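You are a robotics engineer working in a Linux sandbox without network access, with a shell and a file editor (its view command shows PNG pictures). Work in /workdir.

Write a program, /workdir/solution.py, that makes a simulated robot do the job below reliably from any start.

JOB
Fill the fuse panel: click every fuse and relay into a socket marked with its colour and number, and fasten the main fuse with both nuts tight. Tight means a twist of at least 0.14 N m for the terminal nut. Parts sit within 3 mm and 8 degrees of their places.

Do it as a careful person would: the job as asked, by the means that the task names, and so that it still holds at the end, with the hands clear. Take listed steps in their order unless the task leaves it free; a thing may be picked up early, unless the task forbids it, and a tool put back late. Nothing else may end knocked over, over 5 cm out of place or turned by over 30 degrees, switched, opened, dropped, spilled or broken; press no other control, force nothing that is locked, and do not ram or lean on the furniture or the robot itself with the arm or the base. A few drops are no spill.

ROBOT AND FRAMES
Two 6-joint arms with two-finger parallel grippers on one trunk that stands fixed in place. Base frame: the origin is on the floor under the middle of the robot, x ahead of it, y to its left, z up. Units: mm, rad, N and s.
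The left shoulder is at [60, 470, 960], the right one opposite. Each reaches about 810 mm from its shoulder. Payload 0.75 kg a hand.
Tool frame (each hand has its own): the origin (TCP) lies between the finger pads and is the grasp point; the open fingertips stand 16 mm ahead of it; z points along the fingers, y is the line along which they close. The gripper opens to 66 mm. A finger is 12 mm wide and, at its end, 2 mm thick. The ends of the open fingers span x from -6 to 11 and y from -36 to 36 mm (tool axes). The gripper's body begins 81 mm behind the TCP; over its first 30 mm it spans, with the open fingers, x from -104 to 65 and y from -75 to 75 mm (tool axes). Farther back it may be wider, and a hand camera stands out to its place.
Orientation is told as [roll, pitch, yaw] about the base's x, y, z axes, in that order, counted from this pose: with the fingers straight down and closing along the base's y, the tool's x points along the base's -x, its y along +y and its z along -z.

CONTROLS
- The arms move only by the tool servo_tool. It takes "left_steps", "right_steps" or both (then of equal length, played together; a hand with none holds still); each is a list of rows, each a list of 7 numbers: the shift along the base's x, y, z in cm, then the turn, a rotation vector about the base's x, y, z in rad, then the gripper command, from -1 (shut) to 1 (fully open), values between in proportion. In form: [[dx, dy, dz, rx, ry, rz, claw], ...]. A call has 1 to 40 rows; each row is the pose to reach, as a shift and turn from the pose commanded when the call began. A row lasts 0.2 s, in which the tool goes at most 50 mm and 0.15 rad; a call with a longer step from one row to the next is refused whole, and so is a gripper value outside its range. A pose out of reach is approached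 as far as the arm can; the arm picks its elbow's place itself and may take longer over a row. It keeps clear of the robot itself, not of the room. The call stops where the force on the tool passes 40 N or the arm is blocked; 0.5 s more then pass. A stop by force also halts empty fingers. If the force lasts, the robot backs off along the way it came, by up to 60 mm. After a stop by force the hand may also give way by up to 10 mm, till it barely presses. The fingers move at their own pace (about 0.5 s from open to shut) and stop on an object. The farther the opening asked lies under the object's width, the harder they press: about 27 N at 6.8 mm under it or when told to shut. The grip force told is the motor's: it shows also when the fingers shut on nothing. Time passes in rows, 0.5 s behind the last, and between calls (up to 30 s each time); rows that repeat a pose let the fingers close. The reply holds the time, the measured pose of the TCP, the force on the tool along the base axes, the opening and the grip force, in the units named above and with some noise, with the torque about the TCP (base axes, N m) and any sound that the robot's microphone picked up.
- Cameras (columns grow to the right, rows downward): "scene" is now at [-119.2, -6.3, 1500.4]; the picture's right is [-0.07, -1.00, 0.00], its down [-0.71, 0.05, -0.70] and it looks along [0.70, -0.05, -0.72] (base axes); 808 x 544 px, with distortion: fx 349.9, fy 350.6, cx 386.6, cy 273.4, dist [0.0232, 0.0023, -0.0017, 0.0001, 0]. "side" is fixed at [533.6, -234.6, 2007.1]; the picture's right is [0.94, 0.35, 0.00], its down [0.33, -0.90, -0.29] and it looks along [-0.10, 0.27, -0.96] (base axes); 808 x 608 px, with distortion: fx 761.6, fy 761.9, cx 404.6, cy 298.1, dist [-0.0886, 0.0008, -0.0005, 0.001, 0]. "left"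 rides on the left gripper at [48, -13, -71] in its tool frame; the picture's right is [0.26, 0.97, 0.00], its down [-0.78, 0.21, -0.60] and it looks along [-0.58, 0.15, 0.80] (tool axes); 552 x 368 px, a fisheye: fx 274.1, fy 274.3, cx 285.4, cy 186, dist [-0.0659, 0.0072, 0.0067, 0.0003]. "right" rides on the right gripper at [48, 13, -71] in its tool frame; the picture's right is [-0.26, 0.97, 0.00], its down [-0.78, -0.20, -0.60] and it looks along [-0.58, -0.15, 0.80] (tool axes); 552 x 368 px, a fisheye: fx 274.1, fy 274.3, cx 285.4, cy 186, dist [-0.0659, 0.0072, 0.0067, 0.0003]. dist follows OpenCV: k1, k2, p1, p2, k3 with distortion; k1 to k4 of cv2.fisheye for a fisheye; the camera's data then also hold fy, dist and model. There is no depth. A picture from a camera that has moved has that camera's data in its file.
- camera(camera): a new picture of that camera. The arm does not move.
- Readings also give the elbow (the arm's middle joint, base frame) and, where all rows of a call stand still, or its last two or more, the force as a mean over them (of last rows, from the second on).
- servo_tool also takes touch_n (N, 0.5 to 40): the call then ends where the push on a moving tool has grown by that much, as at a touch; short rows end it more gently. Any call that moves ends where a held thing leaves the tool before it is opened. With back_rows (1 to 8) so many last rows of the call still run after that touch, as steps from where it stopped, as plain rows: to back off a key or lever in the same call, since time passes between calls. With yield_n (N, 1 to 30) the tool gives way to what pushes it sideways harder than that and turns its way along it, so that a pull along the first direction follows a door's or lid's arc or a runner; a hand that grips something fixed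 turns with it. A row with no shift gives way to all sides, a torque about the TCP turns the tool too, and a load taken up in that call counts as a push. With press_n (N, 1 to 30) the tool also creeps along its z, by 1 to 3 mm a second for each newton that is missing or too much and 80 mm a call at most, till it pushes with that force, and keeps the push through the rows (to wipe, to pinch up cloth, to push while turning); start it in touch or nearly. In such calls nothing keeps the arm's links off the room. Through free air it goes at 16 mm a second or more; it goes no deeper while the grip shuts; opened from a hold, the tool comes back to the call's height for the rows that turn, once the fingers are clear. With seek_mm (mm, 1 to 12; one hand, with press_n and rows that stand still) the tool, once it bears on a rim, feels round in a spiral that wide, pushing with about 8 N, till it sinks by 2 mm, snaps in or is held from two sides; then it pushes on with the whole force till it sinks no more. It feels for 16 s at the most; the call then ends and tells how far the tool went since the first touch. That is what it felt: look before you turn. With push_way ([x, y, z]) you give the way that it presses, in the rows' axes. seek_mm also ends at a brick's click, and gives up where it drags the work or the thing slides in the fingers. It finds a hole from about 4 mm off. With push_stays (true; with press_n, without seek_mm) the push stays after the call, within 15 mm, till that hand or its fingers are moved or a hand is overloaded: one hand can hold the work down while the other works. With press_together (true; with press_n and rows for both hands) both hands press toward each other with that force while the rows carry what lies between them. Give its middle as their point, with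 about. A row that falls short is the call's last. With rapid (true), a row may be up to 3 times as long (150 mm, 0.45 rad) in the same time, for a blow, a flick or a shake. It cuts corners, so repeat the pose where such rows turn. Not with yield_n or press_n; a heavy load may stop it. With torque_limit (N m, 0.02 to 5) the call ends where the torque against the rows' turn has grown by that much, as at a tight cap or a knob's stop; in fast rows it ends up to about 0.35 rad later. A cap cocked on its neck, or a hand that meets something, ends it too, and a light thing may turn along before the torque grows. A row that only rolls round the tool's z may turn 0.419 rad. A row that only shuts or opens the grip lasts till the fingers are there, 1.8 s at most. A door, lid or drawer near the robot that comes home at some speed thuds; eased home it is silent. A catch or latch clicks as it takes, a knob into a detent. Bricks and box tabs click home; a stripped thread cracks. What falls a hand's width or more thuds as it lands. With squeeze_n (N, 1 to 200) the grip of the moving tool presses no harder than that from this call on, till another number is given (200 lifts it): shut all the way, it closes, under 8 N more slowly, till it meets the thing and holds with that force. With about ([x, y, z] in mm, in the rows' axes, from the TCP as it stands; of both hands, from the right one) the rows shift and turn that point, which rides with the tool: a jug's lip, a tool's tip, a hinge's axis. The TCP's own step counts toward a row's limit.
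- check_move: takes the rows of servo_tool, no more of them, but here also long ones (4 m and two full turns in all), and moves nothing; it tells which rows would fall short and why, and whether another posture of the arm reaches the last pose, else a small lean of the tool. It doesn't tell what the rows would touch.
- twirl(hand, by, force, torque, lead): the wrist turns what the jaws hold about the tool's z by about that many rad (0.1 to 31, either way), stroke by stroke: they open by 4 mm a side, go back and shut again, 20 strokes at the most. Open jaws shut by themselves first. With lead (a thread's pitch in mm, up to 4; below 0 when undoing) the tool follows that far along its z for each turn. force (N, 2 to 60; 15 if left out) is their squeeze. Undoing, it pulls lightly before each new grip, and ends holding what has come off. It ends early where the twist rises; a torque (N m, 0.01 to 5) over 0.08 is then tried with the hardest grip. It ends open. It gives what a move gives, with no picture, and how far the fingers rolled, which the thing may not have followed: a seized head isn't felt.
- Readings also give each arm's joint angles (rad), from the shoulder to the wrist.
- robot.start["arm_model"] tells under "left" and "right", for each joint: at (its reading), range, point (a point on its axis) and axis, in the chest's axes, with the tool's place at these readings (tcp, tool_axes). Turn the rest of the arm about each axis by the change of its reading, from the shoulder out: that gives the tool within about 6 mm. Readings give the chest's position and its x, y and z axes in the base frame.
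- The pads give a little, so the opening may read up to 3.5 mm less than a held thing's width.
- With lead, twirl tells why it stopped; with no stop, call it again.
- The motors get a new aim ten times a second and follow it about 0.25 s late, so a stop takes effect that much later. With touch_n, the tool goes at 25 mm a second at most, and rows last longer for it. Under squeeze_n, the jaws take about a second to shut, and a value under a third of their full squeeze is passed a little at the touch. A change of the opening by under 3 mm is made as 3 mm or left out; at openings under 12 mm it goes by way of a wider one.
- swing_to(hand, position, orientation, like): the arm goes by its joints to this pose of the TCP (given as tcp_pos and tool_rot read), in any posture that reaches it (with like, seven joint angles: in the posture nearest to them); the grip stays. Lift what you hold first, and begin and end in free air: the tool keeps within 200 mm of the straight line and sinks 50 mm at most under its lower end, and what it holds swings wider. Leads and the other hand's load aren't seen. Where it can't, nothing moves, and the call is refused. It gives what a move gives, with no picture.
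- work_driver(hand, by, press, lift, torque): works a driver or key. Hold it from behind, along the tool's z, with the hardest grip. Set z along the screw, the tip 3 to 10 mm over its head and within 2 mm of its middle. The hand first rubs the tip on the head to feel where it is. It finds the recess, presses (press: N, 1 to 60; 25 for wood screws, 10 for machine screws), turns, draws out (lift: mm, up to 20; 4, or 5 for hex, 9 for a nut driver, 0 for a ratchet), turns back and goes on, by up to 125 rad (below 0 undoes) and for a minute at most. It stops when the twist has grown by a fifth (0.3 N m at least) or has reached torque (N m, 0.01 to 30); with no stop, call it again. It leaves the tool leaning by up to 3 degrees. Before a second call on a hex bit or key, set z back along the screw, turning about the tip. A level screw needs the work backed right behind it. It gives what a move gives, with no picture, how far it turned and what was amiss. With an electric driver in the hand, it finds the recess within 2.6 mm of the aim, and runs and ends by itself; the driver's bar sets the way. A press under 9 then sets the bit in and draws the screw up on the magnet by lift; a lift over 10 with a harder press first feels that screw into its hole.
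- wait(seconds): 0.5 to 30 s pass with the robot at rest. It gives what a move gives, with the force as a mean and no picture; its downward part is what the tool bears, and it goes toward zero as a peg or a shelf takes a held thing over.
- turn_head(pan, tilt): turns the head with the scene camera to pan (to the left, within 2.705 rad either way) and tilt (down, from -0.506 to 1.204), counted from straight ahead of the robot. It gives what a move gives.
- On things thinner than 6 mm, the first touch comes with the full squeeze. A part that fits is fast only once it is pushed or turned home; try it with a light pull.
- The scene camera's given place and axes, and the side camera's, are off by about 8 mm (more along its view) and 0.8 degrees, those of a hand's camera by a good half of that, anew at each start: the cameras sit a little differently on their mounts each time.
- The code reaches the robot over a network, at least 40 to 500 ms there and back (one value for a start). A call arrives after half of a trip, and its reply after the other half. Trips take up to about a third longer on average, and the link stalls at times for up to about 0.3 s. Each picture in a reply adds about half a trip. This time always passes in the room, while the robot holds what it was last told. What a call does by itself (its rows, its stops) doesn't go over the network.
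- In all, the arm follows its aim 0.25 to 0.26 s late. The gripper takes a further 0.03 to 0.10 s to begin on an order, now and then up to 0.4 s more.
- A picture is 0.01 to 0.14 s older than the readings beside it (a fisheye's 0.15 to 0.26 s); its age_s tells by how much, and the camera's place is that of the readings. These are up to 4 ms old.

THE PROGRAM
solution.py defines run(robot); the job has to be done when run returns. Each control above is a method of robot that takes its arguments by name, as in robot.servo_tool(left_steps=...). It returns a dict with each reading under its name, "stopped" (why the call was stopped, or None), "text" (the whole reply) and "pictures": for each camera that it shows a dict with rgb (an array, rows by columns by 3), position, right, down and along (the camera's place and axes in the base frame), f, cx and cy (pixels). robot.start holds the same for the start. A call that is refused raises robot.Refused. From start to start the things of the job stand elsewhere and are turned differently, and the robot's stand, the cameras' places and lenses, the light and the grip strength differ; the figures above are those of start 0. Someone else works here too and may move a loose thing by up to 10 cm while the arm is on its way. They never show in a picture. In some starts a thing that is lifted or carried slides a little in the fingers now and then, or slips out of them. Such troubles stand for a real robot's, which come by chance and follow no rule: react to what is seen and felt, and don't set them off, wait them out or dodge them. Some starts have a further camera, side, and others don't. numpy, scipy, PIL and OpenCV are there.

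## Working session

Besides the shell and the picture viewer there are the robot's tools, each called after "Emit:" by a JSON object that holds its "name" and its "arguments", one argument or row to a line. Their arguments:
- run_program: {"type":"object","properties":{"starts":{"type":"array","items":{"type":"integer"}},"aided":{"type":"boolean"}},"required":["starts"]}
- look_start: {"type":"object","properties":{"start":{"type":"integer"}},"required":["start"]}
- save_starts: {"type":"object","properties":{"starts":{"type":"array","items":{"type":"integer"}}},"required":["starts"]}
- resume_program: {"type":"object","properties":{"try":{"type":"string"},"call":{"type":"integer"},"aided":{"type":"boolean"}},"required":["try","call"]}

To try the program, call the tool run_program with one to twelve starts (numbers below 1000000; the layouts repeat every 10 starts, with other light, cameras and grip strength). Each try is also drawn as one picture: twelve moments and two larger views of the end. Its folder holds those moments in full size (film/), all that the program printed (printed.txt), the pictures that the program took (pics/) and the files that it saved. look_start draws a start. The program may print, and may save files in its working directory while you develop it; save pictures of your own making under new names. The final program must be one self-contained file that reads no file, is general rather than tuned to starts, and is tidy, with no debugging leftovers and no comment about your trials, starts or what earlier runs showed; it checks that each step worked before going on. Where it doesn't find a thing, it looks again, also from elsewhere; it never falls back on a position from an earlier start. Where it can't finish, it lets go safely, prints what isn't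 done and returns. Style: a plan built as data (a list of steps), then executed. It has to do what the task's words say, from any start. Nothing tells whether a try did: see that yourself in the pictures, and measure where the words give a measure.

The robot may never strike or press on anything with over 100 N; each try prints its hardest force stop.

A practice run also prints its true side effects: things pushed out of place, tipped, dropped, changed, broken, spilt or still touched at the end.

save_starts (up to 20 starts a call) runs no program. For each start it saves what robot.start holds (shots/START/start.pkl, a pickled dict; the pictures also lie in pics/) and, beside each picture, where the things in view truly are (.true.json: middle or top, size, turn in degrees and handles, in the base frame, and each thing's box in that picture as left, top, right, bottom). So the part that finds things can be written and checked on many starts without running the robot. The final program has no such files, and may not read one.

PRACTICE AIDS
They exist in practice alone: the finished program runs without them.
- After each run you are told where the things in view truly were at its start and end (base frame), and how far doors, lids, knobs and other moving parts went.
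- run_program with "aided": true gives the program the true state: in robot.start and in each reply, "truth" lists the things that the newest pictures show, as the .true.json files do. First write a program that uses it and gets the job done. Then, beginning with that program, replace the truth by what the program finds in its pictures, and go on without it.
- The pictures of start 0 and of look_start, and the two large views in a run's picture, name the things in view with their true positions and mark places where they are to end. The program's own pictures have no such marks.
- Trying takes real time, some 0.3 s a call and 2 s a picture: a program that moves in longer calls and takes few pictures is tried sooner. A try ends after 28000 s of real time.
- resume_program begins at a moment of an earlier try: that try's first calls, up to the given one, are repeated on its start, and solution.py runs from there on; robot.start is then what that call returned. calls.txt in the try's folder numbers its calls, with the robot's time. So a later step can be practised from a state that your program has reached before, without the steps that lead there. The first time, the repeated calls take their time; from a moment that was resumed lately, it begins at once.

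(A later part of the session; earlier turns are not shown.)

```bash
cd /workdir; cat src/d_arm.py src/e_panel.py
```

```text
# ----------------------------------------------------------------------------------------------
# One arm: kinematics, self-calibration, and moves that make up for sag and friction.
# ----------------------------------------------------------------------------------------------

JOINTS = [0, 1, 3, 4, 5, 6]
MAX_REACH = 592.0


class Kinematics:
    """Waist, shoulder, elbow and a roll-pitch-roll wrist; all angles are zero with the arm straight up."""

    def __init__(self, model, chest):
        points, tip = np.array(model["point"])[JOINTS] + chest, np.array(model["tcp"]) + chest
        self.shoulder = points[1]
        self.links = norm(np.diff([points[1], points[2], points[4], tip], axis=0), axis=1)
        q = self.inverse(pose(nearest_rotation(np.array(model["tool_axes"]).T), tip))
        sign = np.sign((self.jacobian(q)[3:].T * np.array(model["axis"])[JOINTS]).sum(1))
        zero = np.array(model["at"])[JOINTS] - sign * q
        self.limits = np.sort((np.array(model["range"])[JOINTS] - zero[:, None]) * sign[:, None], 1)

    def chain(self, q):
        R, p, axes, points = np.eye(3), self.shoulder, [], []
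        for angle, axis, length in zip(q, (EZ, EY, EY, EZ, EY, EZ), (0, self.links[0], 0, self.links[1], 0, self.links[2])):
            axes.append(R @ axis)
            points.append(p)
            R = R @ rot(axis * angle)
            p = p + R[:, 2] * length
        return pose(R, p), np.array(axes), np.array(points)

    def forward(self, q):
        return self.chain(q)[0]

    def jacobian(self, q):
        T, axes, points = self.chain(q)
        return np.vstack([np.cross(axes, T[:3, 3] - points).T, axes.T])

    def wrist(self, T):
        return T[..., :3, 3] - T[..., :3, 2] * self.links[2] - self.shoulder

    def inverse(self, T):
        """Joint angles for a pose, or for each of a stack of poses."""
        (x, y, z), (a, b) = np.moveaxis(self.wrist(T), -1, 0), self.links[:2]
        waist = np.arctan2(y, x)
        elbow = np.arccos(np.clip((x * x + y * y + z * z - a * a - b * b) / (2 * a * b), -1, 1))
        lift = np.arctan2(np.hypot(x, y), z) - np.arctan2(b * np.sin(elbow), a + b * np.cos(elbow))
        forearm = Rotation.from_euler("ZY", np.stack([waist, lift + elbow], -1)).as_matrix()
        M = np.swapaxes(forearm, -1, -2) @ T[..., :3, :3]
        return np.stack([waist, lift, elbow, np.arctan2(M[..., 1, 2], M[..., 0, 2]),
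                         np.arccos(np.clip(M[..., 2, 2], -1, 1)), np.arctan2(M[..., 2, 1], -M[..., 2, 0])], -1)

    def reach(self, q):
        a, b = self.links[:2]
        return np.sqrt(a * a + b * b + 2 * a * b * np.cos(np.maximum(q[..., 2], 0)))

    def weight(self, q):
        """Rough torque of the arm's own weight on each joint, N m."""
        T, axes, points = self.chain(q)
        masses = ((2, (points[1] + points[2]) / 2, 0.8), (3, (points[2] + points[4]) / 2, 0.75),
                  (6, apply(T, (-15, 0, -115)), 0.9))
        torque = np.zeros(6)
        for carried_by, middle, mass in masses:
            torque[:carried_by] += (axes * np.cross(middle - points, -9.81e-3 * mass * EZ)).sum(1)[:carried_by]
        return torque


class Arm:
    def __init__(self, robot, side):
        self.robot, self.side = robot, side
        self.sign = 1 if side == "left" else -1
        start = robot.start
        self.kin = Kinematics(start["arm_model"][side], np.array(start["chest position"]))
        self.note(start)
        self.given_mount = inv(self.read) @ View(start["pictures"][side]).given
        self.command = self.read
        self.claw = 1.0
        self.base = np.eye(4)               # the panel in the robot's base frame, as this arm has it
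        self.offsets = np.zeros(6)          # true joint angles less those that are read
        self.hand = np.eye(4)               # the true tool frame in that of the arm's model
        self.mount = self.given_mount       # the camera in the tool's frame
        self.local = np.eye(4)              # what the latest picture adds to the calibration
        self.sightings, self.finger_fit = [], None
        self.lags = []
        self.sag = np.array([0, 0.002, 0.004, 0.01, 0.01, 0.01])
        self.band = np.array([0.004, 0.013, 0.008, 0.003, 0.003, 0.005])
        self.bias = np.zeros(6)
        self.sounds = []

    # -- readings

    def note(self, reply):
        self.reply = reply
        R = Rotation.from_euler("xyz", reply[self.side + "_tool_rot"]).as_matrix() @ DOWN
        self.read = pose(R, reply[self.side + "_tcp_pos"])
        self.opening = reply[self.side + "_opening"]
        self.force = np.array(reply.get(self.side + "_mean force", reply[self.side + "_contact_force"]), float)

    @property
    def q(self):
        return self.kin.inverse(self.read)

    def tool_at(self, q):
        return inv(self.base) @ self.kin.forward(q + self.offsets) @ self.hand @ self.local

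    @property
    def tool(self):
        return self.tool_at(self.q)

    def joints_for(self, T):
        return self.kin.inverse(self.base @ T @ inv(self.hand @ self.local)) - self.offsets

    def slack(self, T):
        """How far a pose lies inside the arm's reach and joint ranges, in mm or their like."""
        q = self.joints_for(T)
        stretch = np.maximum(self.kin.reach(q), norm(self.kin.wrist(self.base @ T), axis=-1) - 4)
        ranges = np.minimum(q - self.kin.limits[:, 0], self.kin.limits[:, 1] - q).min(-1) - 0.08
        return np.min([MAX_REACH - stretch, 150 * ranges, 150 * (q[..., 4] - 0.3), stretch - 230], 0)

    # -- pictures

    def look(self):
        view = View(self.robot.camera(camera=self.side)["pictures"][self.side])
        self.read = view.given @ inv(self.given_mount)
        view.q, view.opening, view.bare = self.q, self.opening, view.hidden
        self.locate(view)
        return view

    def locate(self, view):
        """Gives a picture its pose in the world and masks the fingers in it."""
        view.tool = self.tool_at(view.q)
        view.T = inv(view.tool @ self.mount)
        view.hidden = view.bare.copy()
        for finger in apply(inv(self.mount), finger_points(view.opening, FINGER[:, 0])[:, :, :4]):
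            for a, b in zip(finger, finger[1:]):
                view.hidden |= view.cover(np.r_[a, b])

    def calibrate(self, base_guess):
        """Panel pose, joint offsets, hand and camera mount from all sightings of the panel and of the fingers."""
        prior = 1 / np.r_[40, 40, 30, 0.004, 0.004, 0.15, [0.035] * 6, [1.3] * 3, [0.004] * 3, [5.0] * 3, [0.008] * 3]
        self.local, one = np.eye(4), np.eye(6)
        for _ in range(6):
            now = np.r_[untwist(inv(base_guess) @ self.base), self.offsets, untwist(self.hand),
                        untwist(self.mount @ inv(self.given_mount))]
            blocks = []
            for q, camera, root in self.sightings:
                tool, J = self.tool_at(q), self.kin.jacobian(q + self.offsets)
                J = np.kron(np.eye(2), (self.base @ tool)[:3, :3].T) @ J
                blocks.append(root @ np.c_[-adjoint(inv(tool)), J, one, one, untwist(inv(tool) @ camera @ inv(self.mount))])
            if self.finger_fit:
                seen, root = self.finger_fit
                blocks.append(root @ np.c_[np.zeros((6, 18)), one, untwist(seen @ inv(self.mount))])
            rows = np.concatenate([block / (1 + block[:, -1] @ block[:, -1] / 12) ** 0.25 for block in blocks])
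            step = np.linalg.lstsq(np.r_[rows[:, :-1], np.diag(prior)], np.r_[rows[:, -1], -prior * now], rcond=None)[0]
            self.base, self.offsets = self.base @ twist(step[:6]), self.offsets + step[6:12]
            self.hand, self.mount = self.hand @ twist(step[12:18]), twist(step[18:]) @ self.mount
        return np.sqrt(np.mean(rows[:, -1] ** 2))

    # -- moves

    def play(self, poses, claw=None, **options):
        """Sends commanded poses (base frame) as rows; returns why the arm stopped, or None."""
        self.claw = self.claw if claw is None else claw
        for first in range(0, len(poses), 40):
            batch = poses[first:first + 40]
            rows = [[*(T[:3, 3] - self.command[:3, 3]) / 10, *rotvec(T[:3, :3] @ self.command[:3, :3].T), self.claw]
                    for T in batch]
            reply = self.robot.servo_tool(**{self.side + "_steps": [[float(v) for v in row] for row in rows]}, **options)
            self.command = batch[-1]
            self.note(reply)
            if reply["stopped"]:
                self.command = self.read
                return reply["stopped"]
        return None

    def anchor(self):
        """Makes the commanded pose a known one that holds the arm where it is."""
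        command = self.kin.forward(self.q + self.lead(self.q, 0))
        angles = Rotation.from_matrix(command[:3, :3] @ DOWN).as_euler("xyz")
        self.note(self.robot.swing_to(hand=self.side, position=command[:3, 3].tolist(), orientation=angles.tolist(),
                                      like=self.reply[self.side + "_joint angles"]))
        self.command = command

    def lead(self, q, way):
        """By how much the command has to lead each joint that moves that way."""
        return self.bias - self.sag * self.kin.weight(q) + self.band * way

    def learn(self, way):
        """Refits sag and friction to the lag of those joints that have just moved a clear way."""
        q = self.q
        self.lags = self.lags[-60:] + [(self.kin.weight(q), way, self.kin.inverse(self.command) - q)]
        weight, ways, lag = (np.array(column) for column in zip(*self.lags))
        for j in range(6):
            use = ways[:, j] != 0
            A = np.c_[np.ones(use.sum()), -weight[use, j], ways[use, j]] / 0.003
            prior = np.diag([1 / 0.004, 1 / (0.003 if j < 3 else 0.02), 1 / 0.003])
            guess = prior @ (0, 0.002, (0.004, 0.013, 0.008, 0.003, 0.003, 0.005)[j])
            fit = np.linalg.lstsq(np.r_[A, prior], np.r_[lag[use, j] / 0.003, guess], rcond=None)[0]
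            self.bias[j], self.sag[j], self.band[j] = fit[0], fit[1], max(fit[2], 0.001)

    def follow(self, path, speed, claw=None, ease=True, extra=0.0):
        """Runs through joint angles (as read) at `speed` mm a row, leading each joint by its sag and friction."""
        path = np.array([self.q] + list(path))
        tools = [self.kin.forward(q) for q in path]
        cost = [max(norm(B[:3, 3] - A[:3, 3]) / speed, norm(rotvec(inv(A) @ B)) / min(0.13, speed / 200), 1e-6)
                for A, B in zip(tools, tools[1:])]
        along = np.r_[0, np.cumsum(cost)]
        marks = np.linspace(0, along[-1], int(np.ceil(along[-1])) + 1)[1:]
        if ease and along[-1] > 1.5:
            marks = np.r_[marks[:-1], along[-1] - 0.3, along[-1]]
        lag = self.kin.inverse(self.command) - path[0]
        previous, run, commands = path[0], np.zeros(6), []
        for mark in marks:
            q = np.array([np.interp(mark, along, column) for column in path.T])
            run = np.where((q - previous) * run < 0, 0, run) + q - previous
            lag = lag + self.lead(q, 0) - self.lead(previous, 0)
            lag = lag + np.clip(self.lead(q, np.sign(run)) - lag, -6 * np.abs(q - previous), 6 * np.abs(q - previous))
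            commands.append(self.kin.forward(q + lag + extra))
            previous = q
        stopped = self.play(self.spaced(commands), claw)
        if stopped:
            raise Trouble(f"the {self.side} arm was stopped: {stopped}")
        return np.sign(run) * (np.abs(run) > 0.03)

    def spaced(self, commands):
        """Adds rows where a step would be longer than allowed."""
        out, last = [], self.command
        for T in commands:
            count = int(np.ceil(max(norm(T[:3, 3] - last[:3, 3]) / 48, norm(rotvec(inv(last) @ T)) / 0.145, 1e-9)))
            out += [blend(last, T, (i + 1) / count) for i in range(count)]
            last = T
        return out

    def line(self, A, B):
        count = int(max(norm(B[:3, 3] - A[:3, 3]) / 12, norm(rotvec(inv(A) @ B)) / 0.08)) + 1
        return [self.joints_for(blend(A, B, (i + 1) / count)) for i in range(count)]

    def glide(self, *poses, speed=20, claw=None):
        """Moves the tool along straight lines through these world poses."""
        return self.follow([q for A, B in zip((self.tool,) + poses, poses) for q in self.line(A, B)], speed, claw)

    def arc(self, a, b):
        count = int(np.abs(b - a).max() / 0.06) + 1
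        return [a + (b - a) * (i + 1) / count for i in range(count)]

    def swing(self, T, claw=None):
        """Moves to a world pose by the joints."""
        self.local = np.eye(4)
        self.learn(self.follow(self.arc(self.q, self.joints_for(T)), 40, claw))

    def grip(self, opening, **options):
        return self.play([self.command] * 2, float(np.clip(2 * opening / FULL_OPENING - 1, -1, 1)), **options)


# ----------------------------------------------------------------------------------------------
# Finding the panel, and calibrating an arm on its labels.
# ----------------------------------------------------------------------------------------------

def find_panel(view):
    """The panel's pose in the base frame from an overview picture, with a score from 0 to 1."""
    step = 2.0
    xs, ys = np.arange(250, 850, step), np.arange(-450, 600, step)
    grey = np.sqrt(view.rgb.max(2) + 8)
    best = (-1.0, None)
    for z in (830, 790, 870):
        top = np.nan_to_num(sample(grey, view.pixels(ground(xs, ys, z))), nan=8.0)
        top = cv2.GaussianBlur(top, (0, 0), 1.0) - cv2.GaussianBlur(top, (0, 0), 9.0)
        for yaw in np.radians(np.arange(-24, 25, 3)):
            P = ground(np.arange(-42, 43) * step, np.arange(-62, 63) * step, 0) @ rz(yaw)
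            pattern = np.zeros(P.shape[:2], np.float32)
            for x, y, length, width in LABELS:
                pattern[(np.abs(P[..., 0] - x) < length / 2) & (np.abs(P[..., 1] - y) < width / 2)] = 1
            pattern = cv2.GaussianBlur(pattern, (0, 0), 1.5) - cv2.GaussianBlur(pattern, (0, 0), 9.0)
            scores = cv2.matchTemplate(top, pattern, cv2.TM_CCOEFF_NORMED)
            i, j = np.unravel_index(scores.argmax(), scores.shape)
            score = scores[i, j] - 0.08 * (z != 830)
            if score > best[0]:
                best = (score, pose(rz(yaw), (xs[i + 42], ys[j + 62], z)))
    return best


def fit_panel(arm, view, sigma, solids=(), wide=False):
    """Fits the panel to a hand camera's picture; the correction is a motion in the tool's frame."""
    edges = np.concatenate([LABEL_EDGES] + SOCKET_EDGES)
    edges = moved(inv(view.tool), edges[in_sight(view.eye, edges[:, 0], solids, 1.5)])
    T = inv(arm.mount)
    sights = [(view, view.grey(), T, edges)]
    if not wide:
        return align(sights, sigma, reaches=(3, 2, 1.5))
    rough = [(view, view.grey(1.5), T, edges[:len(LABEL_EDGES):2])]
    best = None
    for seed in range(6):
        fit = align(sights, 2 * np.asarray(sigma), search(rough, sigma, seed, first=4000))
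        if best is None or fit.good > best.good:
            best = fit
        if best.support > 0.7:
            break
    return best


def root_of(information, sigma):
    """Square root of the information that is left once an error of `sigma` is allowed for."""
    covariance = np.linalg.inv(information + 1e-6 * np.diag(1 / np.square(sigma))) + np.diag(np.square(sigma))
    return np.linalg.cholesky(np.linalg.inv(covariance)).T


def record_sighting(arm, view, fit):
    camera = view.tool @ inv(fit.X) @ arm.mount
    arm.sightings.append((view.q, camera, root_of(fit.information, [0.3] * 3 + [0.0015] * 3)))


def fit_fingers(arm, views):
    """Finds the camera's place on the gripper from the fingers' outline, in pictures with changing background."""
    sights = []
    for opening in sorted({round(view.opening / 10) for view in views}):
        group = [view for view in views if round(view.opening / 10) == opening]
        mean = np.mean([view.rgb.mean(2) for view in group], 0)
        image = -cv2.GaussianBlur(np.sqrt(mean + 8), (0, 0), 0.6)
        sights.append((group[0], image, inv(arm.given_mount), finger_edges(np.mean([view.opening for view in group]))))
    sigma = [5.0] * 3 + [0.008] * 3
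    fit = max((align(sights, sigma, search(sights, sigma, seed, gap=3.0, cap=1.5), floor=0.2) for seed in range(4)),
              key=lambda fit: fit.good)
    arm.finger_fit = (inv(fit.X) @ arm.given_mount, root_of(fit.information, [0.1] * 3 + [0.001] * 3))
    return fit
```

```bash
cd /workdir; cat src/f_room.py src/g_plan.py src/h_look.py
```

```text
# ----------------------------------------------------------------------------------------------
# Solids: what hides what, what touches what, and which edges show.
# ----------------------------------------------------------------------------------------------

def box_points(low, high, step):
    """Points along the edges of a box."""
    axes = [np.linspace(a, b, max(2, int(np.ceil((b - a) / step)) + 1)) for a, b in zip(low, high)]
    P = np.stack(np.meshgrid(*axes, indexing="ij"), -1).reshape(-1, 3)
    return P[((P == low) | (P == high)).sum(1) >= 2]


HAND_BODY = np.concatenate(
    [box_points(np.array(low), np.array(high), 26) for low, high in (
        ((42, -26, -92), (66, 0, -66)), ((-25, -78, -115), (25, 78, -81)), ((-40, -40, -200), (40, 40, -115)))]
    + [[(x, y, z) for y in (-22, 0, 22)] for x, z in ((-102, -97), (-112, -119), (-83, -105), (-62, -112))])
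FINGER_HEIGHTS = np.array([16.0, 12, 8, 3, -3, -10, -18, -27, -37, -47, -60, -72])


def hand_points(arm, opening):
    return np.r_[finger_points(opening, FINGER_HEIGHTS, 3).reshape(-1, 3), HAND_BODY * (1, arm.sign, 1)]


class Solid:
    """A box, or an upright cylinder that fills it, between two corners in the frame T."""

    def __init__(self, low, high, is_round=False, T=np.eye(4)):
        low, high = np.array(low, float), np.array(high, float)
        self.T, self.half, self.round = T @ shift((low + high) / 2), (high - low) / 2, is_round

    def at(self, T):
        return Solid(-self.half, self.half, self.round, T @ self.T)

    def local(self, P):
        return (P - self.T[:3, 3]) @ self.T[:3, :3]

    def distance(self, P):
        Q = self.local(P)
        d = np.abs(Q) - self.half
        if self.round:
            d = np.stack([np.hypot(Q[..., 0], Q[..., 1]) - self.half[0], d[..., 2]], -1)
        return np.sqrt((np.maximum(d, 0) ** 2).sum(-1)) + np.minimum(d.max(-1), 0)

    def entry(self, eye, P, grow=0.0):
        """The share of the way from the eye to each point at which the solid is met; infinite if it is not."""
        a, half = self.local(eye), self.half + grow
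        d = self.local(P) - a + 1e-9
        ends = (-half - a) / d, (half - a) / d
        enter, leave = np.minimum(*ends).max(-1), np.maximum(*ends).min(-1)
        if self.round:
            dd = (d[..., :2] ** 2).sum(-1)
            middle = -(d[..., :2] @ a[:2]) / dd
            square = middle ** 2 - (a[:2] @ a[:2] - half[0] ** 2) / dd
            chord = np.sign(square) * np.sqrt(np.abs(square))
            enter, leave = np.maximum(enter, middle - chord), np.minimum(leave, middle + chord)
        return np.where((enter < leave) & (enter > 0), enter, np.inf)

    def points(self, step):
        if not self.round:
            return apply(self.T, box_points(-self.half, self.half, step))
        ring = np.array([(np.cos(a), np.sin(a), z) for a in np.arange(12) * np.pi / 6 for z in (-1, 1)])
        return apply(self.T, ring * self.half)

    def edges(self, eye, step=2.0):
        """The edges and outlines that face the eye."""
        eye, half, spec = self.local(eye), self.half - min(0.25, self.half.min() / 4), []
        if self.round:
            side = np.arccos(min(1, half[0] / norm(eye[:2])))
            for a in heading(eye) + np.array([-side, side]):
                out = np.array([np.cos(a), np.sin(a), 0])
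                spec.append(((out - 0.7 * EZ) * half, (out + 0.7 * EZ) * half, out, int(half[2]) + 1))
            for out, end in itertools.product(circle(0, 0, 0, 1, 28)[:, 0], (-1, 1)):
                p = (out + end * EZ) * half
                if max((eye - p) @ out, end * (eye - p)[2]) > 0:
                    spec.append((p - np.cross(EZ, out), p + np.cross(EZ, out), out + end * EZ, 1))
        else:
            for k, s, t in itertools.product(range(3), (-1, 1), (-1, 1)):
                along, u, v = np.roll(np.eye(3), -k, 0) * [[1], [s], [t]]
                p, length = (u + v) * half, half[k] - 1.2
                if length > 0.5 and max((eye - p) @ u, (eye - p) @ v) > 0:
                    spec.append((p - length * along, p + length * along, u + v, int(2 * length / step) + 1))
        return moved(self.T, lines(spec))


def in_sight(eye, P, solids, grow=-0.6):
    free = np.ones(P.shape[:-1], bool)
    for solid in solids:
        free &= solid.entry(eye, P, grow) > 1
    return free


def part_edges(kind, eye):
    """The edges of a part that an eye at this place in the part's frame can see."""
    solids = SOLIDS[kind]
    edges = np.concatenate([solid.edges(eye) for solid in solids] + [circle(*hole, 14) for hole in HOLES.get(kind, ())])
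    for solid in solids:
        edges = edges[solid.entry(eye, edges[:, 0], -0.4) > 1]
    return edges


SOLIDS = {
    "blade": [Solid((-14.5, -4.5, 0), (14.5, 4.5, 22)), Solid((-12, -1, -12), (-4, 1, 0)), Solid((4, -1, -12), (12, 1, 0))],
    "cartridge": [Solid((-7.5, -6, 0), (7.5, 6, 28))],
    "relay": [Solid((-13, -11, 0), (13, 11, 24)), Solid((-9, -6, -12), (9, -4, 0)), Solid((-9, 4, -12), (9, 6, 0))],
    "main": [Solid((-12.5, -8.5, 0), (12.5, 8.5, 14)), Solid((-34, -8, 0), (-12.5, 8, 1.5)), Solid((12.5, -8, 0), (34, 8, 1.5))],
    "nut": [Solid((-10, -10, 6.5), (10, 10, 17), True), Solid((-5.5, -5.5, 0), (5.5, 5.5, 6.5), True)],
}
HOLES = {"main": [(-25, 0, 1.5, -3.3), (25, 0, 1.5, -3.3)], "nut": [(0, 0, 17, -3.2)]}


# ----------------------------------------------------------------------------------------------
# The things on the bench, and ways to get a part from where it is to where it belongs.
# ----------------------------------------------------------------------------------------------

class Part:
    def __init__(self, kind, colour, T):
        self.kind, self.colour, self.T = kind, colour, T
        self.home = None

    @property
    def name(self):
        return f"{self.colour} {self.kind}"

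    @property
    def middle(self):
        return apply(self.T, SOLIDS[self.kind][0].T[:3, 3])

    def solids(self):
        return [solid.at(self.T) for solid in SOLIDS[self.kind]]


class Room:
    def __init__(self):
        self.parts = []
        self.bench = Solid((-600, -900, -90), (900, 900, BENCH))
        self.panel = Solid((-84, -124, BENCH), (84, 124, 0))
        self.holders = {}
        self.studs = [Solid((x - r, y - r, 0), (x + r, y + r, top), True)
                      for x, y in STUDS for r, top in ((3, STUD_TOP), (9, COLLAR_TOP))]
        self.beyond = Solid((205, -500, BENCH), (600, 600, 250))

    def supports(self):
        return [self.bench, self.panel, *self.holders.values()]

    def solids(self, but=None):
        return self.supports() + self.studs + [s for part in self.parts if part is not but for s in part.solids()]

    def height(self, P):
        """Height of the bench, panel or holder under these points."""
        z = np.full(np.shape(P)[:-1], BENCH)
        for solid in self.supports()[1:]:
            inside = (np.abs(solid.local(P)[..., :2]) < solid.half[:2]).all(-1)
            z = np.where(inside, solid.T[2, 3] + solid.half[2], z)
        return z

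    def gaps(self, P, but=None, most=14.0):
        """Distance of each point from the nearest thing, up to `most`."""
        flat = P.reshape(-1, 3)
        gap = np.minimum(most, 205 - flat[:, 0] + np.maximum(flat[:, 2] - 250, 0))
        low = np.flatnonzero(flat[:, 2] < 36 + most)
        Q, near = np.ascontiguousarray(flat[low].T), np.full(len(low), most)
        for solid in self.solids(but):
            span = np.abs(solid.T[:3, :3]) @ solid.half + most
            close = np.flatnonzero(np.abs(Q[1] - solid.T[1, 3]) < span[1])
            close = close[(np.abs(Q[0, close] - solid.T[0, 3]) < span[0]) & (Q[2, close] < solid.T[2, 3] + span[2])]
            near[close] = np.minimum(near[close], solid.distance(Q[:, close].T))
        gap[low] = np.minimum(gap[low], near)
        return gap.reshape(P.shape[:-1])

    def leeway(self, arm, tools, opening, but=None):
        """Room that the gripper has to spare in each of these poses; its body needs more than its tips."""
        points = hand_points(arm, opening)
        need = np.interp(-points[:, 2], (-16, -5, 70), (0.3, 2.0, 7.0))
        P = points @ np.swapaxes(tools[:, :3, :3], 1, 2) + tools[:, None, :3, 3]
        return (self.gaps(P, but) - need).min(1)


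def skewed(axis, about, angle):
    return rot(np.multiply(about, np.radians(angle))) @ axis


# Ways to pinch each kind: closing axis, width, middle between the fingertips, extra cost, fit for fitting the part.
PINCHES = {
    "blade": [(EX, 29, (0, 0, 14), 0, True), (EY, 9, (0, 0, 15), 0, True), (EZ, 34, (7.5, 0, 5), 3, False)]
    + [(skewed(EX, EY, a), 29 / np.cos(np.radians(a)), (0, 0, 12), abs(a) / 6, False) for a in (-24, -12, 12, 24)],
    "cartridge": [(EX, 15, (0, 0, 21), 0, True), (EY, 12, (0, 0, 21), 0, True), (EZ, 28, (0, 0, 14), 2, False)],
    "relay": [(EX, 26, (0, 0, 15), 0, True), (EY, 22, (0, 0, 15), 0, True)]
    + [(skewed(EX, EZ, a), 34, (0, 0, 15), 2.5, True) for a in (-40.2, 40.2)],
    "main": [(EY, 17, (0, 0, 8), 0, True), (EX, 25, (0, 0, 9), 1, True)],
    "nut": [(EX, 20, (0, 0, 11.5), 0, True)],
}
SYMMETRY = {"blade": 2, "cartridge": 2, "relay": 2, "main": 2, "nut": 24}
APPROACH_GAP, RELEASE_GAP = 5.0, 3.5


class Grasps:
    """Tool poses in a part's frame, all of one width."""

    def __init__(self, G, width, cost=0.0, fits=True):
        self.G, self.width, self.cost, self.fits = np.asarray(G), width, cost, fits


def grasps_of(kind):
    groups = []
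    for axis, width, middle, cost, fits in PINCHES[kind]:
        back = unit(np.cross(axis, (0.0, 1.0, 0.0) if abs(axis[1]) < 0.5 else (1.0, 0.0, 0.0)))
        G = []
        for angle, side in itertools.product(np.radians(np.arange(0, 360, 3)), (-1, 1)):
            z = -rot(axis * angle) @ back
            R = np.c_[np.cross(side * axis, z), side * axis, z]
            G.append(pose(R, middle - R @ (FINGERTIP - EZ)))
        groups.append(Grasps(G, width, cost, fits))
    return groups


def hold_costs(room, arm, part, poses, grasps):
    """Cost of holding the part with each grasp (columns) in each pose (rows); infinite where it cannot be done."""
    poses = np.asarray(poses)
    costs = np.full((len(poses), len(grasps.G)), np.inf)
    up = poses[:, 2, :3]
    level = (np.abs(up @ grasps.G[:, :3, 1].T) < 0.2) & (up @ grasps.G[:, :3, 2].T < -0.55)
    i, j = np.nonzero(level)
    if len(i):
        tools = poses[i] @ grasps.G[j]
        slack = np.minimum(arm.slack(tools), arm.slack(shift(0, 0, 25) @ tools) + 4)
        i, j, tools, slack = (a[slack > 0] for a in (i, j, tools, slack))
    if len(i):
        leeway = room.leeway(arm, tools, grasps.width + 2 * APPROACH_GAP, part)
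        lean = np.arccos(np.clip(-tools[:, 2, 2], -1, 1))
        cost = grasps.cost / 2 + 3 * np.exp(-slack / 12) + 2 * np.exp(-leeway / 1.5) + lean ** 2
        costs[i, j] = np.where(leeway > 0, cost, np.inf)
    return costs


def alike(kind, T):
    """All poses in which the part looks and fits the same."""
    return [T @ pose(rz(2 * np.pi * k / SYMMETRY[kind])) for k in range(SYMMETRY[kind])]


def resting(kind, R, x, y, z):
    """The pose with these axes in which the part rests on a surface at height z, its middle over (x, y)."""
    points = np.concatenate([solid.points(50) for solid in SOLIDS[kind]]) @ R.T
    middle = (points.min(0) + points.max(0)) / 2
    return pose(R, (x - middle[0], y - middle[1], z - points[:, 2].min()))


# ----------------------------------------------------------------------------------------------
# Measuring parts in pictures.
# ----------------------------------------------------------------------------------------------

def part_sights(kind, T, views, solids, blur=0.6):
    sights = []
    for view in views:
        edges = part_edges(kind, apply(inv(T), view.eye))
        edges = edges[in_sight(view.eye, apply(T, edges[:, 0]), solids)]
        if len(edges):
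            sights.append((view, view.colour(blur), view.T @ T, edges))
    return sights


def fit_part(kind, T, views, solids, frame, sigma, wide=True):
    """Fits a part's pose to pictures; `sigma` bounds the correction along and about the axes of `frame`."""
    F = inv(T) @ frame
    sights = [(view, image, S @ F, moved(inv(F), edges)) for view, image, S, edges in part_sights(kind, T, views, solids)]
    if not sights:
        return T, Fit(np.eye(4), np.zeros((6, 6)), 0, 0)
    starts = [None] + ([search(sights, sigma, first=1200)] if wide else [])
    fit = max((align(sights, sigma, X, reaches=(3, 2, 1.5, 1.5), floor=0.2) for X in starts), key=lambda fit: fit.good)
    return frame @ fit.X @ inv(frame) @ T, fit
```

```bash
cd /workdir; cat x_head.py x_lib.py dev.py sh.py e9.py e10.py e11.py mk.sh
```

```text
import pickle, time as _time
class Rec:
    """dev: counts and logs calls"""
    def __init__(s,robot,n=0): s.robot=robot; s.start=robot.start; s.n=n; s.log=[]; s.tag=''
    def __getattr__(s,name):
        f=getattr(s.robot,name)
        def call(**k):
            r=f(**k); s.n+=1
            s.log.append(dict(n=s.n,name=name,args=k,tag=s.tag,r={a:b for a,b in r.items() if a!='pictures'}))
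            return r
        return call
def dump(name,obj): pickle.dump(obj,open(name,'wb'))
def slim(v):
    return dict(rgb=v.rgb.astype(np.uint8),**{k:x for k,x in v.__dict__.items() if k not in('rgb','hidden','bare')})
def armstate(a): return {k:v for k,v in a.__dict__.items() if k not in('robot','kin','reply')}
M6=np.array([1,1,1,1e3,1e3,1e3])
np.set_printoptions(suppress=True,linewidth=200)
def lowest(arm,T): return apply(T,hand_points(arm,66))[:,2].min()
def viewpose(arm,rng,target,dist,floor,lean=(0,.9),aim=.25):
    sh=apply(inv(arm.base),arm.kin.shoulder)
    for k in range(6000):
        R=leaning(heading(sh-target)+rng.uniform(-1.2,1.2),rng.uniform(*lean),rng.random()<.6)@rz(rng.normal()*.3)
        ray=R@unit(arm.mount[:3,2]*(1,0,1)+(-0.0,0,.1)+rng.normal(size=3)*aim)
        if ray[2]>-.6+k/20000: continue
        T=pose(R,target-ray*(rng.uniform(*dist)+k/60)-R@arm.mount[:3,3])
        if arm.slack(T)>10 and lowest(arm,T)>floor and abs(arm.joints_for(T)[3])<2: return T
def go(arm,T,floor=45,claw=None):
    arm.local=np.eye(4)
    def lifted(T,h):
        U=shift(0,0,max(0,h-lowest(arm,T)))@T; sh=apply(inv(arm.base),arm.kin.shoulder); d=unit((sh-U[:3,3])*(1,1,0))
        for k in range(40):
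            if arm.slack(U)>min(0,arm.slack(T)): break
            U=shift(d*2)@U
        return U
    for up in (0,20,50,90):
        A,B=lifted(arm.tool,floor+up),lifted(T,floor+up)
        path=arm.arc(arm.joints_for(A),arm.joints_for(B))
        if min(lowest(arm,arm.tool_at(q)) for q in path)>floor-6: break
    arm.learn(arm.follow(arm.line(arm.tool,A)+path+arm.line(B,T),35,claw))
class X:
    def __init__(s,robot,sides=('left','right')):
        s.robot=robot=Rec(robot); st=robot.start; s.V=[]; s.room=Room(); s.rng=np.random.default_rng(0); s.held=None
        s.arms={h:Arm(robot,h) for h in('left','right')}
        for h,a in s.arms.items():
            a.anchor(); a.park=pose(DOWN,(380,a.sign*500,1020)); a.swing(a.park)
        sc,s.Tp=find_panel(View(robot.camera(camera='scene')['pictures']['scene']))
        for h in sides:
            a=s.arms[h]; a.base=s.Tp; vs=[]; rng=s.rng
            Ts=[viewpose(a,rng,np.array([rng.uniform(-30,30),rng.uniform(-50,50)+a.sign*20,0]),(120,190),55 if i<4 else 35,aim=.15) for i in range(9)]
            for i,T in enumerate(Ts):
                go(a,T,55,1 if i%2==0 else -.5); v=a.look(); vs.append(v); n=len(a.sightings)
                f=fit_panel(a,v,[14]*3+[.04]*3 if n==0 else [5]*3+[.025]*3 if n<4 else [2]*3+[.01]*3,wide=n<5)
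                if f.support>.5: record_sighting(a,v,f)
                if i==8: fit_fingers(a,vs)
                if a.sightings: rms=a.calibrate(s.Tp)
            s.park(a)
        tr=st['truth']; s.truth0=tr
        carts={}
        for t in tr:
            k=t['name'].split(); kind='main' if k[0]=='main' else k[1]; c=np.array(t['centre'])-s.arms[sides[0]].base[:3,3]*(1,1,0)-(0,0,830); yaw=np.radians(t['yaw'])
            if kind=='blade': T=pose(rz(yaw)@ry(np.pi/2)@rz(np.pi/2),(*c[:2],-25.5))@shift(0,0,-5)
            elif kind=='main': T=pose(rz(yaw),c-(0,0,7))
            else: T=pose(rz(yaw+np.pi/2),(*c[:2],-25 if kind=='cartridge' else -11))
            s.room.parts.append(Part(kind,k[0],T))
        g=[p for p in s.room.parts if p.name=='green cartridge'][0]; F=pose(g.T[:3,:3],g.T[:3,3]*(1,1,0))
        s.room.parts+=[Part('relay','blue',F@shift(0,48,-11)),Part('relay','black',F@shift(54,0,-11)),Part('nut','brass',F@shift(163,32,-11)),Part('nut','brass',F@shift(163,-32,-11))]
        s.room.holders={'tray':Solid((-103,-66,BENCH),(103,66,-11),T=F@shift(77,0,0)),'block':Solid((-104,-56,BENCH),(104,56,-11),T=shift(4.2,215.5,0))}
    def save(s,name):
        d={k:v for k,v in s.__dict__.items() if k not in('robot','V','arms','room')}
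        d['room']=dict(parts=[dict(p.__dict__) for p in s.room.parts],holders={k:(v.T,v.half) for k,v in s.room.holders.items()})
        d['arms']={h:dict(armstate(a),kin=a.kin.__dict__,reply={k:v for k,v in a.reply.items() if k not in('pictures','truth')}) for h,a in s.arms.items()}; d['n']=s.robot.n
        dump(name+'.pkl',d); print('checkpoint',name,'call',s.robot.n)
    @staticmethod
    def load(robot,path):
        d=pickle.load(open(path,'rb')); s=X.__new__(X); s.__dict__.update(d); s.robot=Rec(robot,d['n']); s.V=[]; s.room=Room()
        for p in d['room']['parts']: q=Part.__new__(Part); q.__dict__.update(p); s.room.parts.append(q)
        s.room.holders={k:Solid(-h,h,T=T) for k,(T,h) in d['room']['holders'].items()}
        s.arms={}
        for h,st in d['arms'].items():
            a=Arm.__new__(Arm); a.__dict__.update(st); a.robot=s.robot; a.kin=Kinematics.__new__(Kinematics); a.kin.__dict__.update(st['kin']); s.arms[h]=a
        return s
    def finish(s): dump('log.pkl',dict(V=[slim(v) for v in s.V],log=s.robot.log,arms={h:armstate(a) for h,a in s.arms.items()},Tp=s.Tp))
    def park(s,a): go(a,inv(a.base)@a.park,60,1)
    def part(s,name,k=0): return [p for p in s.room.parts if p.name==name][k]
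    def look(s,a,tag='',held=None,part=None):
        v=a.look(); v.h=a.side; v.tag=tag; s.V.append(v); v.held=held
        sol=s.room.solids(held and held[0])[2:]+([x.at(v.tool@held[1]) for x in SOLIDS[held[0].kind]] if held else [])
        f=fit_panel(a,v,[1.5]*3+[.006]*3,sol)
        if f.good>60 and f.support>.6:
            record_sighting(a,v,f); a.calibrate(s.Tp); a.locate(v)
            f=fit_panel(a,v,[.7]*3+[.003]*3,sol); a.local=inv(f.X); a.locate(v)
        v.pf=(f.good,f.seen,untwist(f.X))
        if held: v.held=(held[0].kind,held[1])
        return v
    def refit(s,p,vs,sig=(3,3,.7,.005,.005,.04)):
        T,f=fit_part(p.kind,p.T,vs,s.room.solids(p),shift(p.middle),sig); p.T=T; vs[-1].fit=(p.kind,T,f.good,f.seen); return f
    def inhand(s,a,p,H,v,sig=(1.5,.5,1.5,.02,.06,.03)):
        T,f=fit_part(p.kind,v.tool@H,[v],s.room.solids(p),v.tool@shift(FINGERTIP),sig); v.fit=(p.kind,T,f.good,f.seen)
        print('  inhand',p.name,f.good,f.seen,(untwist(f.X)*M6).round(1),'sd',(np.sqrt(np.diag(np.linalg.inv(f.information+np.diag(1/np.square(sig)))))*M6).round(1),'panel',v.pf[:2],v.pf[2][:3].round(1)); return inv(v.tool)@T
    def choose(s,a,p,goals,which=None,filt=None):
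        best=(np.inf,None,None,None)
        for n,g in enumerate(grasps_of(p.kind)):
            if which is not None and n not in which: continue
            starts=alike(p.kind,p.T) if p.kind=='nut' else [p.T]
            c0=hold_costs(s.room,a,p,starts,g); c=c0.min(0)+(hold_costs(s.room,a,p,goals,g) if goals else np.zeros((1,1)))
            if filt: c=c+filt(g.G)
            i,j=np.unravel_index(c.argmin(),c.shape)
            if c[i,j]<best[0]: best=(c[i,j],g.G[j],g.width,goals[i] if goals else None,starts[c0[:,j].argmin()])
        if best[1] is None: raise Trouble('no grasp '+p.name)
        p.T=best[4]; T=p.T@best[1]
        print(p.name,'cost',round(best[0],1),'w',best[2],'lean',round(np.degrees(np.arccos(-T[2,2]))),'az',round(np.degrees(heading(-T[:3,2]))),'camlow',T[2,0]<0)
        return best[1:4]
    def tiperr(s,a,T): return (apply(a.tool,FINGERTIP)-apply(T,FINGERTIP)).round(1)
    def pick(s,a,p,G,w,lift=30):
        claw=2*(w+2*APPROACH_GAP+2)/66-1
        go(a,shift(0,0,32)@p.T@G,35,min(1,claw+.4)); v=s.look(a,'pre'); T0=p.T; f=s.refit(p,[v]); 
        a.glide(shift(0,0,14)@p.T@G,speed=10,claw=claw); v2=s.look(a,'pre2'); T1=p.T; f=s.refit(p,[v2],(1,1,.7,.005,.005,.02))
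        a.glide(p.T@G,speed=5); e=s.tiperr(a,p.T@G)
        a.grip(0); e2=s.tiperr(a,p.T@G); H=inv(a.tool)@p.T
        H=shift(0,-apply(H,apply(G,FINGERTIP))[1],0)@H
        print('  pick',f.good,f.seen,(T1-T0)[:3,3].round(1),(p.T-T1)[:3,3].round(1),'err',e,e2,'open',a.opening,a.reply[a.side+'_grip_force'])
        a.glide(shift(0,0,lift)@a.tool,speed=6); v=s.look(a,'held',(p,H))
        return s.inhand(a,p,H,v)
    def say(s,a,T,H,tag):
        e=untwist(inv(T)@a.tool@H); print('  ',tag,(e*M6).round(1),'F',a.force,'open',a.opening,'|',(a.reply['stopped'] or '')[16:70],'|',[v for k,v in a.reply.items() if not k.startswith(('left','right','chest','head ','truth','text','pictures','stopped'))])
    def hover(s,a,p,H,goal,h):
        go(a,shift(0,0,h+22)@goal@inv(H),45); a.glide(shift(0,0,h+8)@goal@inv(H),speed=8); v=s.look(a,'hover',(p,H)); return s.inhand(a,p,H,v,(.7,.4,.7,.01,.03,.02))
    def press(s,a,**k):
        a.play([a.command]*k.pop('rows',3),push_way=[0,0,-1],**k); a.command=a.read
    def leave(s,a,w):
        a.grip(w+2*RELEASE_GAP); U=shift(0,0,30)@a.tool; a.glide(U,speed=8); print('  leave',s.tiperr(a,U)); a.anchor()
def socket_pose(i): k,m,_=SOCKETS[i]; return shift(*m,-POCKET[k])
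import pickle, json, glob, sys, time
for _f in sorted(glob.glob('/workdir/src/[a-y]_*.py')): exec(compile(open(_f).read(),_f,'exec'))
np.set_printoptions(suppress=True,linewidth=180)
def save(n,im): cv2.imwrite(f'/workdir/v/{n}.png',np.ascontiguousarray(np.clip(np.nan_to_num(im),0,255).astype(np.uint8)[...,::-1] if im.ndim==3 else im))
def grid(ims,n):
    ims=[np.clip(np.nan_to_num(i),0,255).astype(np.uint8) for i in ims]; h=max(i.shape[0] for i in ims); w=max(i.shape[1] for i in ims)
    ims=[np.pad(i,((0,h-i.shape[0]),(0,w-i.shape[1]),(0,0))) for i in ims]
    while len(ims)%n: ims.append(ims[0]*0)
    return np.vstack([np.hstack(ims[i:i+n]) for i in range(0,len(ims),n)])
def start(s): return pickle.load(open(f'/workdir/shots/{s}/start.pkl','rb'))
def loadpic(path):
    p=json.load(open(path+'.json')); p['rgb']=cv2.imread(path+'.png')[...,::-1].copy(); return p
class FakeRobot:
    def __init__(s,n): s.start=start(n)
def fat(d):
    v=View.__new__(View); v.__dict__.update(d); v.rgb=v.rgb.astype(np.float32)
    r,c=np.indices(v.rgb.shape[:2]); v.bare=np.hypot(c-v.c[0],r-v.c[1])>.99*v.f[0] if v.fisheye else np.zeros(r.shape,bool); v.hidden=v.bare.copy(); return v
def loadarm(s,h,state):
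    a=Arm(FakeRobot(s if s<20 else s%10),h); a.__dict__.update(state); return a
def load(run,s):
    D=pickle.load(open(f'/workdir/runs/{run:03d}_start{s}/log.pkl','rb'))
    D['V']=[fat(v) for v in D['V']]; D['arms']={h:loadarm(s,h,a) for h,a in D['arms'].items()}
    return D
def ortho(v,c,half,res,z=None,yaw=0):
    t=np.arange(-half,half,res); P=ground(-t,-t,0)@rz(yaw).T+np.array([c[0],c[1],c[2] if z is None else z]); return sample(v.rgb,v.pixels(P))
def draw(v,P,im=None,k=1,col=(255,0,255),r=1):
    if im is None: im=cv2.resize(v.rgb,None,fx=k,fy=k,interpolation=cv2.INTER_CUBIC)
    for u in (v.pixels(np.reshape(P,(-1,3)))+.5)*k-.5: cv2.circle(im,tuple(int(round(x)) for x in u),r,col,-1)
    return im
def zoom(v,c,half,px=300,up=(0,0,1.)):
    """pinhole view from the camera toward world point c; returns image, projector"""
    c=np.array(c,float); d=unit(c-v.eye); r=unit(np.cross(d,up)); dn=np.cross(d,r); t=(np.arange(px)+.5)/px*2*half-half
    P=c+t[None,:,None]*r+t[:,None,None]*dn; uv=v.pixels(P).astype(np.float32)
    im=cv2.remap(v.rgb,uv[...,0],uv[...,1],cv2.INTER_CUBIC); D=norm(c-v.eye)
    def pr(Q):
        Q=np.reshape(Q,(-1,3))-v.eye; s=D/(Q@d); return np.c_[(Q@r)*s,(Q@dn)*s]/(2*half)*px+px/2-.5
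    return im,pr
def dots(im,uv,col=(255,0,255),r=1):
    for u in uv: cv2.circle(im,tuple(int(round(x)) for x in u),r,col,-1) if r else im.__setitem__((np.clip(int(round(u[1])),0,len(im)-1),np.clip(int(round(u[0])),0,im.shape[1]-1)),col)
    return im
def relocate(D):
    for v in D['V']: D['arms'][v.h].locate(v)
def truth(s): return json.load(open(glob.glob(f'/workdir/shots/{s}/pics/*scene.true.json')[0]))['things']
def recal(D):
    for h,a in D['arms'].items():
        if a.sightings: a.sightings=[x[:3] for x in a.sightings]; a.calibrate(D['Tp'])
    relocate(D)
def mosaic(V,xs,ys,z):
    P=ground(xs,ys,z); acc=[]; 
    for v in V:
        im=v.rgb.copy(); im[v.hidden]=np.nan; x=sample(im,v.pixels(P)); d=P-v.eye; x[(apply(v.T,P)[...,2]<10)|(-unit(d)[...,2]<.6)|(norm(d,axis=-1)>230)]=np.nan; acc.append(x)
    import warnings; warnings.simplefilter('ignore')
    return np.nanmedian(acc,0)
from dev import *
def showv(v,half=30,px=300):
    k,T=(v.fit[0],v.fit[1]) if hasattr(v,'fit') else (None,None)
    c=apply(T,SOLIDS[k][0].T[:3,3]*.6) if k else apply(v.tool,FINGERTIP)
    im,pr=zoom(v,c,half,px,up=-v.tool[:3,2]); im=np.ascontiguousarray(im)
    if k: dots(im,pr(apply(T,part_edges(k,apply(inv(T),v.eye))[:,0])),r=0 if px<=300 else 1)
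    cv2.putText(im,v.tag,(3,14),0,.5,(255,255,0),1); return im
if __name__=='__main__':
    D=pickle.load(open(f'/workdir/runs/{int(sys.argv[1]):03d}_start{sys.argv[2]}/log.pkl','rb')); V=[fat(v) for v in D['V']]
    sel=eval(sys.argv[3]) if len(sys.argv)>3 else V
    save('a',grid([showv(v,*(eval(sys.argv[4]) if len(sys.argv)>4 else ())) for v in sel],int(sys.argv[5]) if len(sys.argv)>5 else 6))
def run(robot):
    x=X(robot); a=x.arms['left']; x.save('c0')
    try:
        p=x.part('main main'); G,w,goal=x.choose(a,p,alike('main',pose(rz(np.pi/2),(*STUDS.mean(0),COLLAR_TOP))))
        H=x.pick(a,p,G,w); top=STUD_TOP-COLLAR_TOP
        for attempt in range(4):
            H=x.hover(a,p,H,goal,top)
            a.glide(shift(0,0,top-2)@goal@inv(H),speed=4); x.say(a,goal,H,'down')
            x.press(a,press_n=8,seek_mm=2.5); x.say(a,goal,H,'seek')
            v=x.look(a,'in',(p,H)); H=x.inhand(a,p,H,v); x.say(a,goal,H,'seen')
            if (a.tool@H)[2,3]<8: break
            a.glide(shift(0,0,25)@a.tool,speed=6); a.anchor()
        p.T=a.tool@H; x.leave(a,w); v=x.look(a,'after'); f=x.refit(p,[v],(1,1,2,.02,.02,.03)); print('  after',f.good,f.seen,(untwist(inv(goal)@p.T)*M6).round(1))
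        x.park(a); x.save('c1'); a=x.arms['right']
        p=x.part('brass nut'); S=shift(*STUDS[1],STUD_TOP)
        sh=apply(inv(a.base),a.kin.shoulder); az=heading(sh-S[:3,3])
        go(a,viewpose(a,x.rng,p.middle,(110,150),35,aim=.1)); x.refit(p,[x.look(a,'nut')],(8,8,.7,.003,.003,.001))
        G=pose(leaning(0,.7,False)); G[:3,3]=np.array([0,0,11.5])-G[:3,:3]@(FINGERTIP-2*EZ); p.T=pose(rz(heading(sh-p.middle)+.5),p.T[:3,3]); print(a.slack(p.T@G),x.room.leeway(a,(p.T@G)[None],30,p))
        H=x.pick(a,p,G,20); goal=S@pose(rz(az+.6)); print([a.slack(S@pose(rz(az+d))@G).round() for d in(-1,-.6,-.3,0,.3,.6,1)])
        H=x.hover(a,p,H,goal,2); x.H=H; x.goal=goal; x.az=az; x.save('c2')
        a.glide(shift(0,0,-2)@goal@inv(H),speed=4); x.say(a,goal,H,'down')
        x.press(a,press_n=5,seek_mm=2.5); x.say(a,goal,H,'seek')
        v=x.look(a,'in',(p,H)); H=x.inhand(a,p,H,v); x.say(a,goal,H,'seen'); x.H=H; x.save('c3')
    finally: x.finish()
def run(robot):
    x=X.load(robot,'/workdir/runs/009_start8/c3.pkl'); a=x.arms['right']; p=x.part('brass nut'); H=x.H; az=x.az; robot=x.robot
    try:
        t0=a.read; a.note(robot.wait(seconds=.5)); print('wait',(a.read-t0)[:3,3].round(1),a.force); t0=a.read; tt=a.reply['t']
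        a.anchor(); print('anchor',(a.read-t0)[:3,3].round(1),a.force,a.reply['t']-tt,a.reply['stopped'])
        p.T=a.tool@H; x.leave(a,20)
        G=pose(leaning(0,.68,True)); G[:3,3]=np.array([0,0,11.5])-G[:3,:3]@(FINGERTIP-2*EZ)
        z=p.T[2,3]; d=.75
        at=lambda phi,z: shift(*STUDS[1],z)@pose(rz(az+phi))@G
        print([a.slack(at(f,z)).round() for f in(-d,0,d)])
        go(a,shift(0,0,15)@at(d,z),35,-.05); a.glide(at(d,z),speed=5)
        for k in range(26):
            if k%2==0:
                v=x.look(a,'turn'); p.T=shift(*STUDS[1],z); f=x.refit(p,[v],(.7,.7,1.5,.02,.02,.001)); z=p.T[2,3]
            e0=x.tiperr(a,at(d,z)); a.grip(0); o=a.opening
            a.follow([a.joints_for(at(f,z-.5)) for f in np.linspace(d,-d,12)],26); e1=x.tiperr(a,at(-d,z)); rot1=rotvec(a.tool[:3,:3]@at(-d,z)[:3,:3].T)
            print(k,round(z,1),e0,e1,o,a.opening,(rot1*1e3).round(),a.force.round(),a.reply['right_moment'],a.reply.get('heard',''))
            a.grip(31); a.follow([a.joints_for(at(f,z)) for f in np.linspace(-d,d,12)],26)
        x.z=z; x.save('c4')
    finally: x.finish()
def run(robot):
    x=X.load(robot,'/workdir/runs/010_start8/c4.pkl'); a=x.arms['right']; p=x.part('brass nut'); az=x.az; robot=x.robot; z=x.z
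    try:
        G=pose(leaning(0,.68,True)); G[:3,3]=np.array([0,0,11.5])-G[:3,:3]@(FINGERTIP-2*EZ); d=.75
        at=lambda phi,z=z: shift(*STUDS[1],z)@pose(rz(az+phi))@G
        def mz():
            r=(a.base@a.tool)[:3,3]-apply(a.base,(*STUDS[1],z+11)); return round(a.reply['right_moment'][2]+np.cross(r,a.reply['right_contact_force'])[2]/1e3,2)
        ang=lambda: round(wrap(heading(-a.tool[:3,2])-az),2)
        for shut in(0,1):
            a.grip(0 if shut else 31); o=[]
            for f in np.arange(d,-d+.1,-.15): a.follow([a.joints_for(at(f-u)) for u in(.05,.1,.15)],16,ease=False); o.append((a.reply['right_moment'][2],float(mz())))
            print(shut,o); a.grip(31); a.follow([a.joints_for(at(f)) for f in np.linspace(-d,d,12)],26)
        for lim in(.1,.15,.2,.25,.3,.4):
            a.grip(0); a.follow([a.joints_for(at(d-u)) for u in(.0,.01)],16,ease=False)
            fs=np.arange(d-.04,-d,-.04); qs=[a.joints_for(at(f)) for f in fs]; way=np.sign(np.diff([a.q]+qs,axis=0))
            st=a.play(a.spaced([a.kin.forward(q+a.lead(q,w)) for q,w in zip(qs,way)]),torque_limit=lim)
            print(lim,ang(),mz(),a.reply['right_moment'],(st or '')[:90],a.reply.get('heard'),a.opening); f0=ang(); a.anchor()
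            a.grip(31); a.follow([a.joints_for(at(f)) for f in np.linspace(f0,d,12)],26)
        v=x.look(a,'turn'); p.T=shift(*STUDS[1],z); f=x.refit(p,[v],(.7,.7,1.5,.02,.02,.001)); print(p.T[2,3])
    finally: x.finish()
#!/bin/bash
# usage: mk.sh files... -> solution.py
cat "$@" | grep -v '^from \(geo\|kin\|base\) import' > /workdir/solution.py
```

```bash
cd /workdir; ls runs/011_start8; cat runs/011_start8/printed.txt; ls runs/011_start8/pics runs/011_start8/film
```

```text
calls.txt
film
film.png
log.pkl
pics
printed.txt
solution.py
0 [(0.11, 0.17), (0.09, 0.14), (0.14, 0.17), (0.1, 0.12), (0.07, 0.05), (0.08, 0.11), (0.12, 0.19), (0.1, 0.21), (0.2, 0.38), (0.19, 0.44)]
1 [(0.27, 0.36), (0.22, 0.29), (0.27, 0.32), (0.33, 0.36), (0.09, 0.11), (0.07, 0.08), (0.31, 0.33), (0.28, 0.32), (0.2, 0.25), (0.21, 0.27)]
0.1 -0.74 0.1 [-0.25, 0.08, 0.09]  None 18.7
0.15 -0.27 0.03 [-0.12, 0.2, 0.02] stopped in row 27 (right hand): the torque grew by the amount asked; the commanded pose is None 18.3
0.2 -0.29 -0.08 [-0.09, 0.22, -0.1] stopped in row 28 (right hand): the torque grew by the amount asked; the commanded pose is None 18.3
0.25 -0.31 -0.13 [-0.06, 0.2, -0.14] stopped in row 28 (right hand): the torque grew by the amount asked; the commanded pose is None 18.3
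0.3 -0.29 0.04 [0.21, 0.16, 0.05] stopped in row 27 (right hand): the torque grew by the amount asked; the commanded pose is None 18.7
0.4 -0.12 -0.03 [-0.07, 0.03, -0.05] stopped in row 22 (right hand): the held thing left the tool; the commanded pose is now th None 0.0
4.919003360467226
runs/011_start8/film:
00_195s.png
01_219s.png
02_247s.png
03_262s.png
04_292s.png
05_326s.png
06_362s.png
07_402s.png
08_449s.png
09_476s.png
10_535s.png
11_593s.png

runs/011_start8/pics:
310_right.json
310_right.png
```

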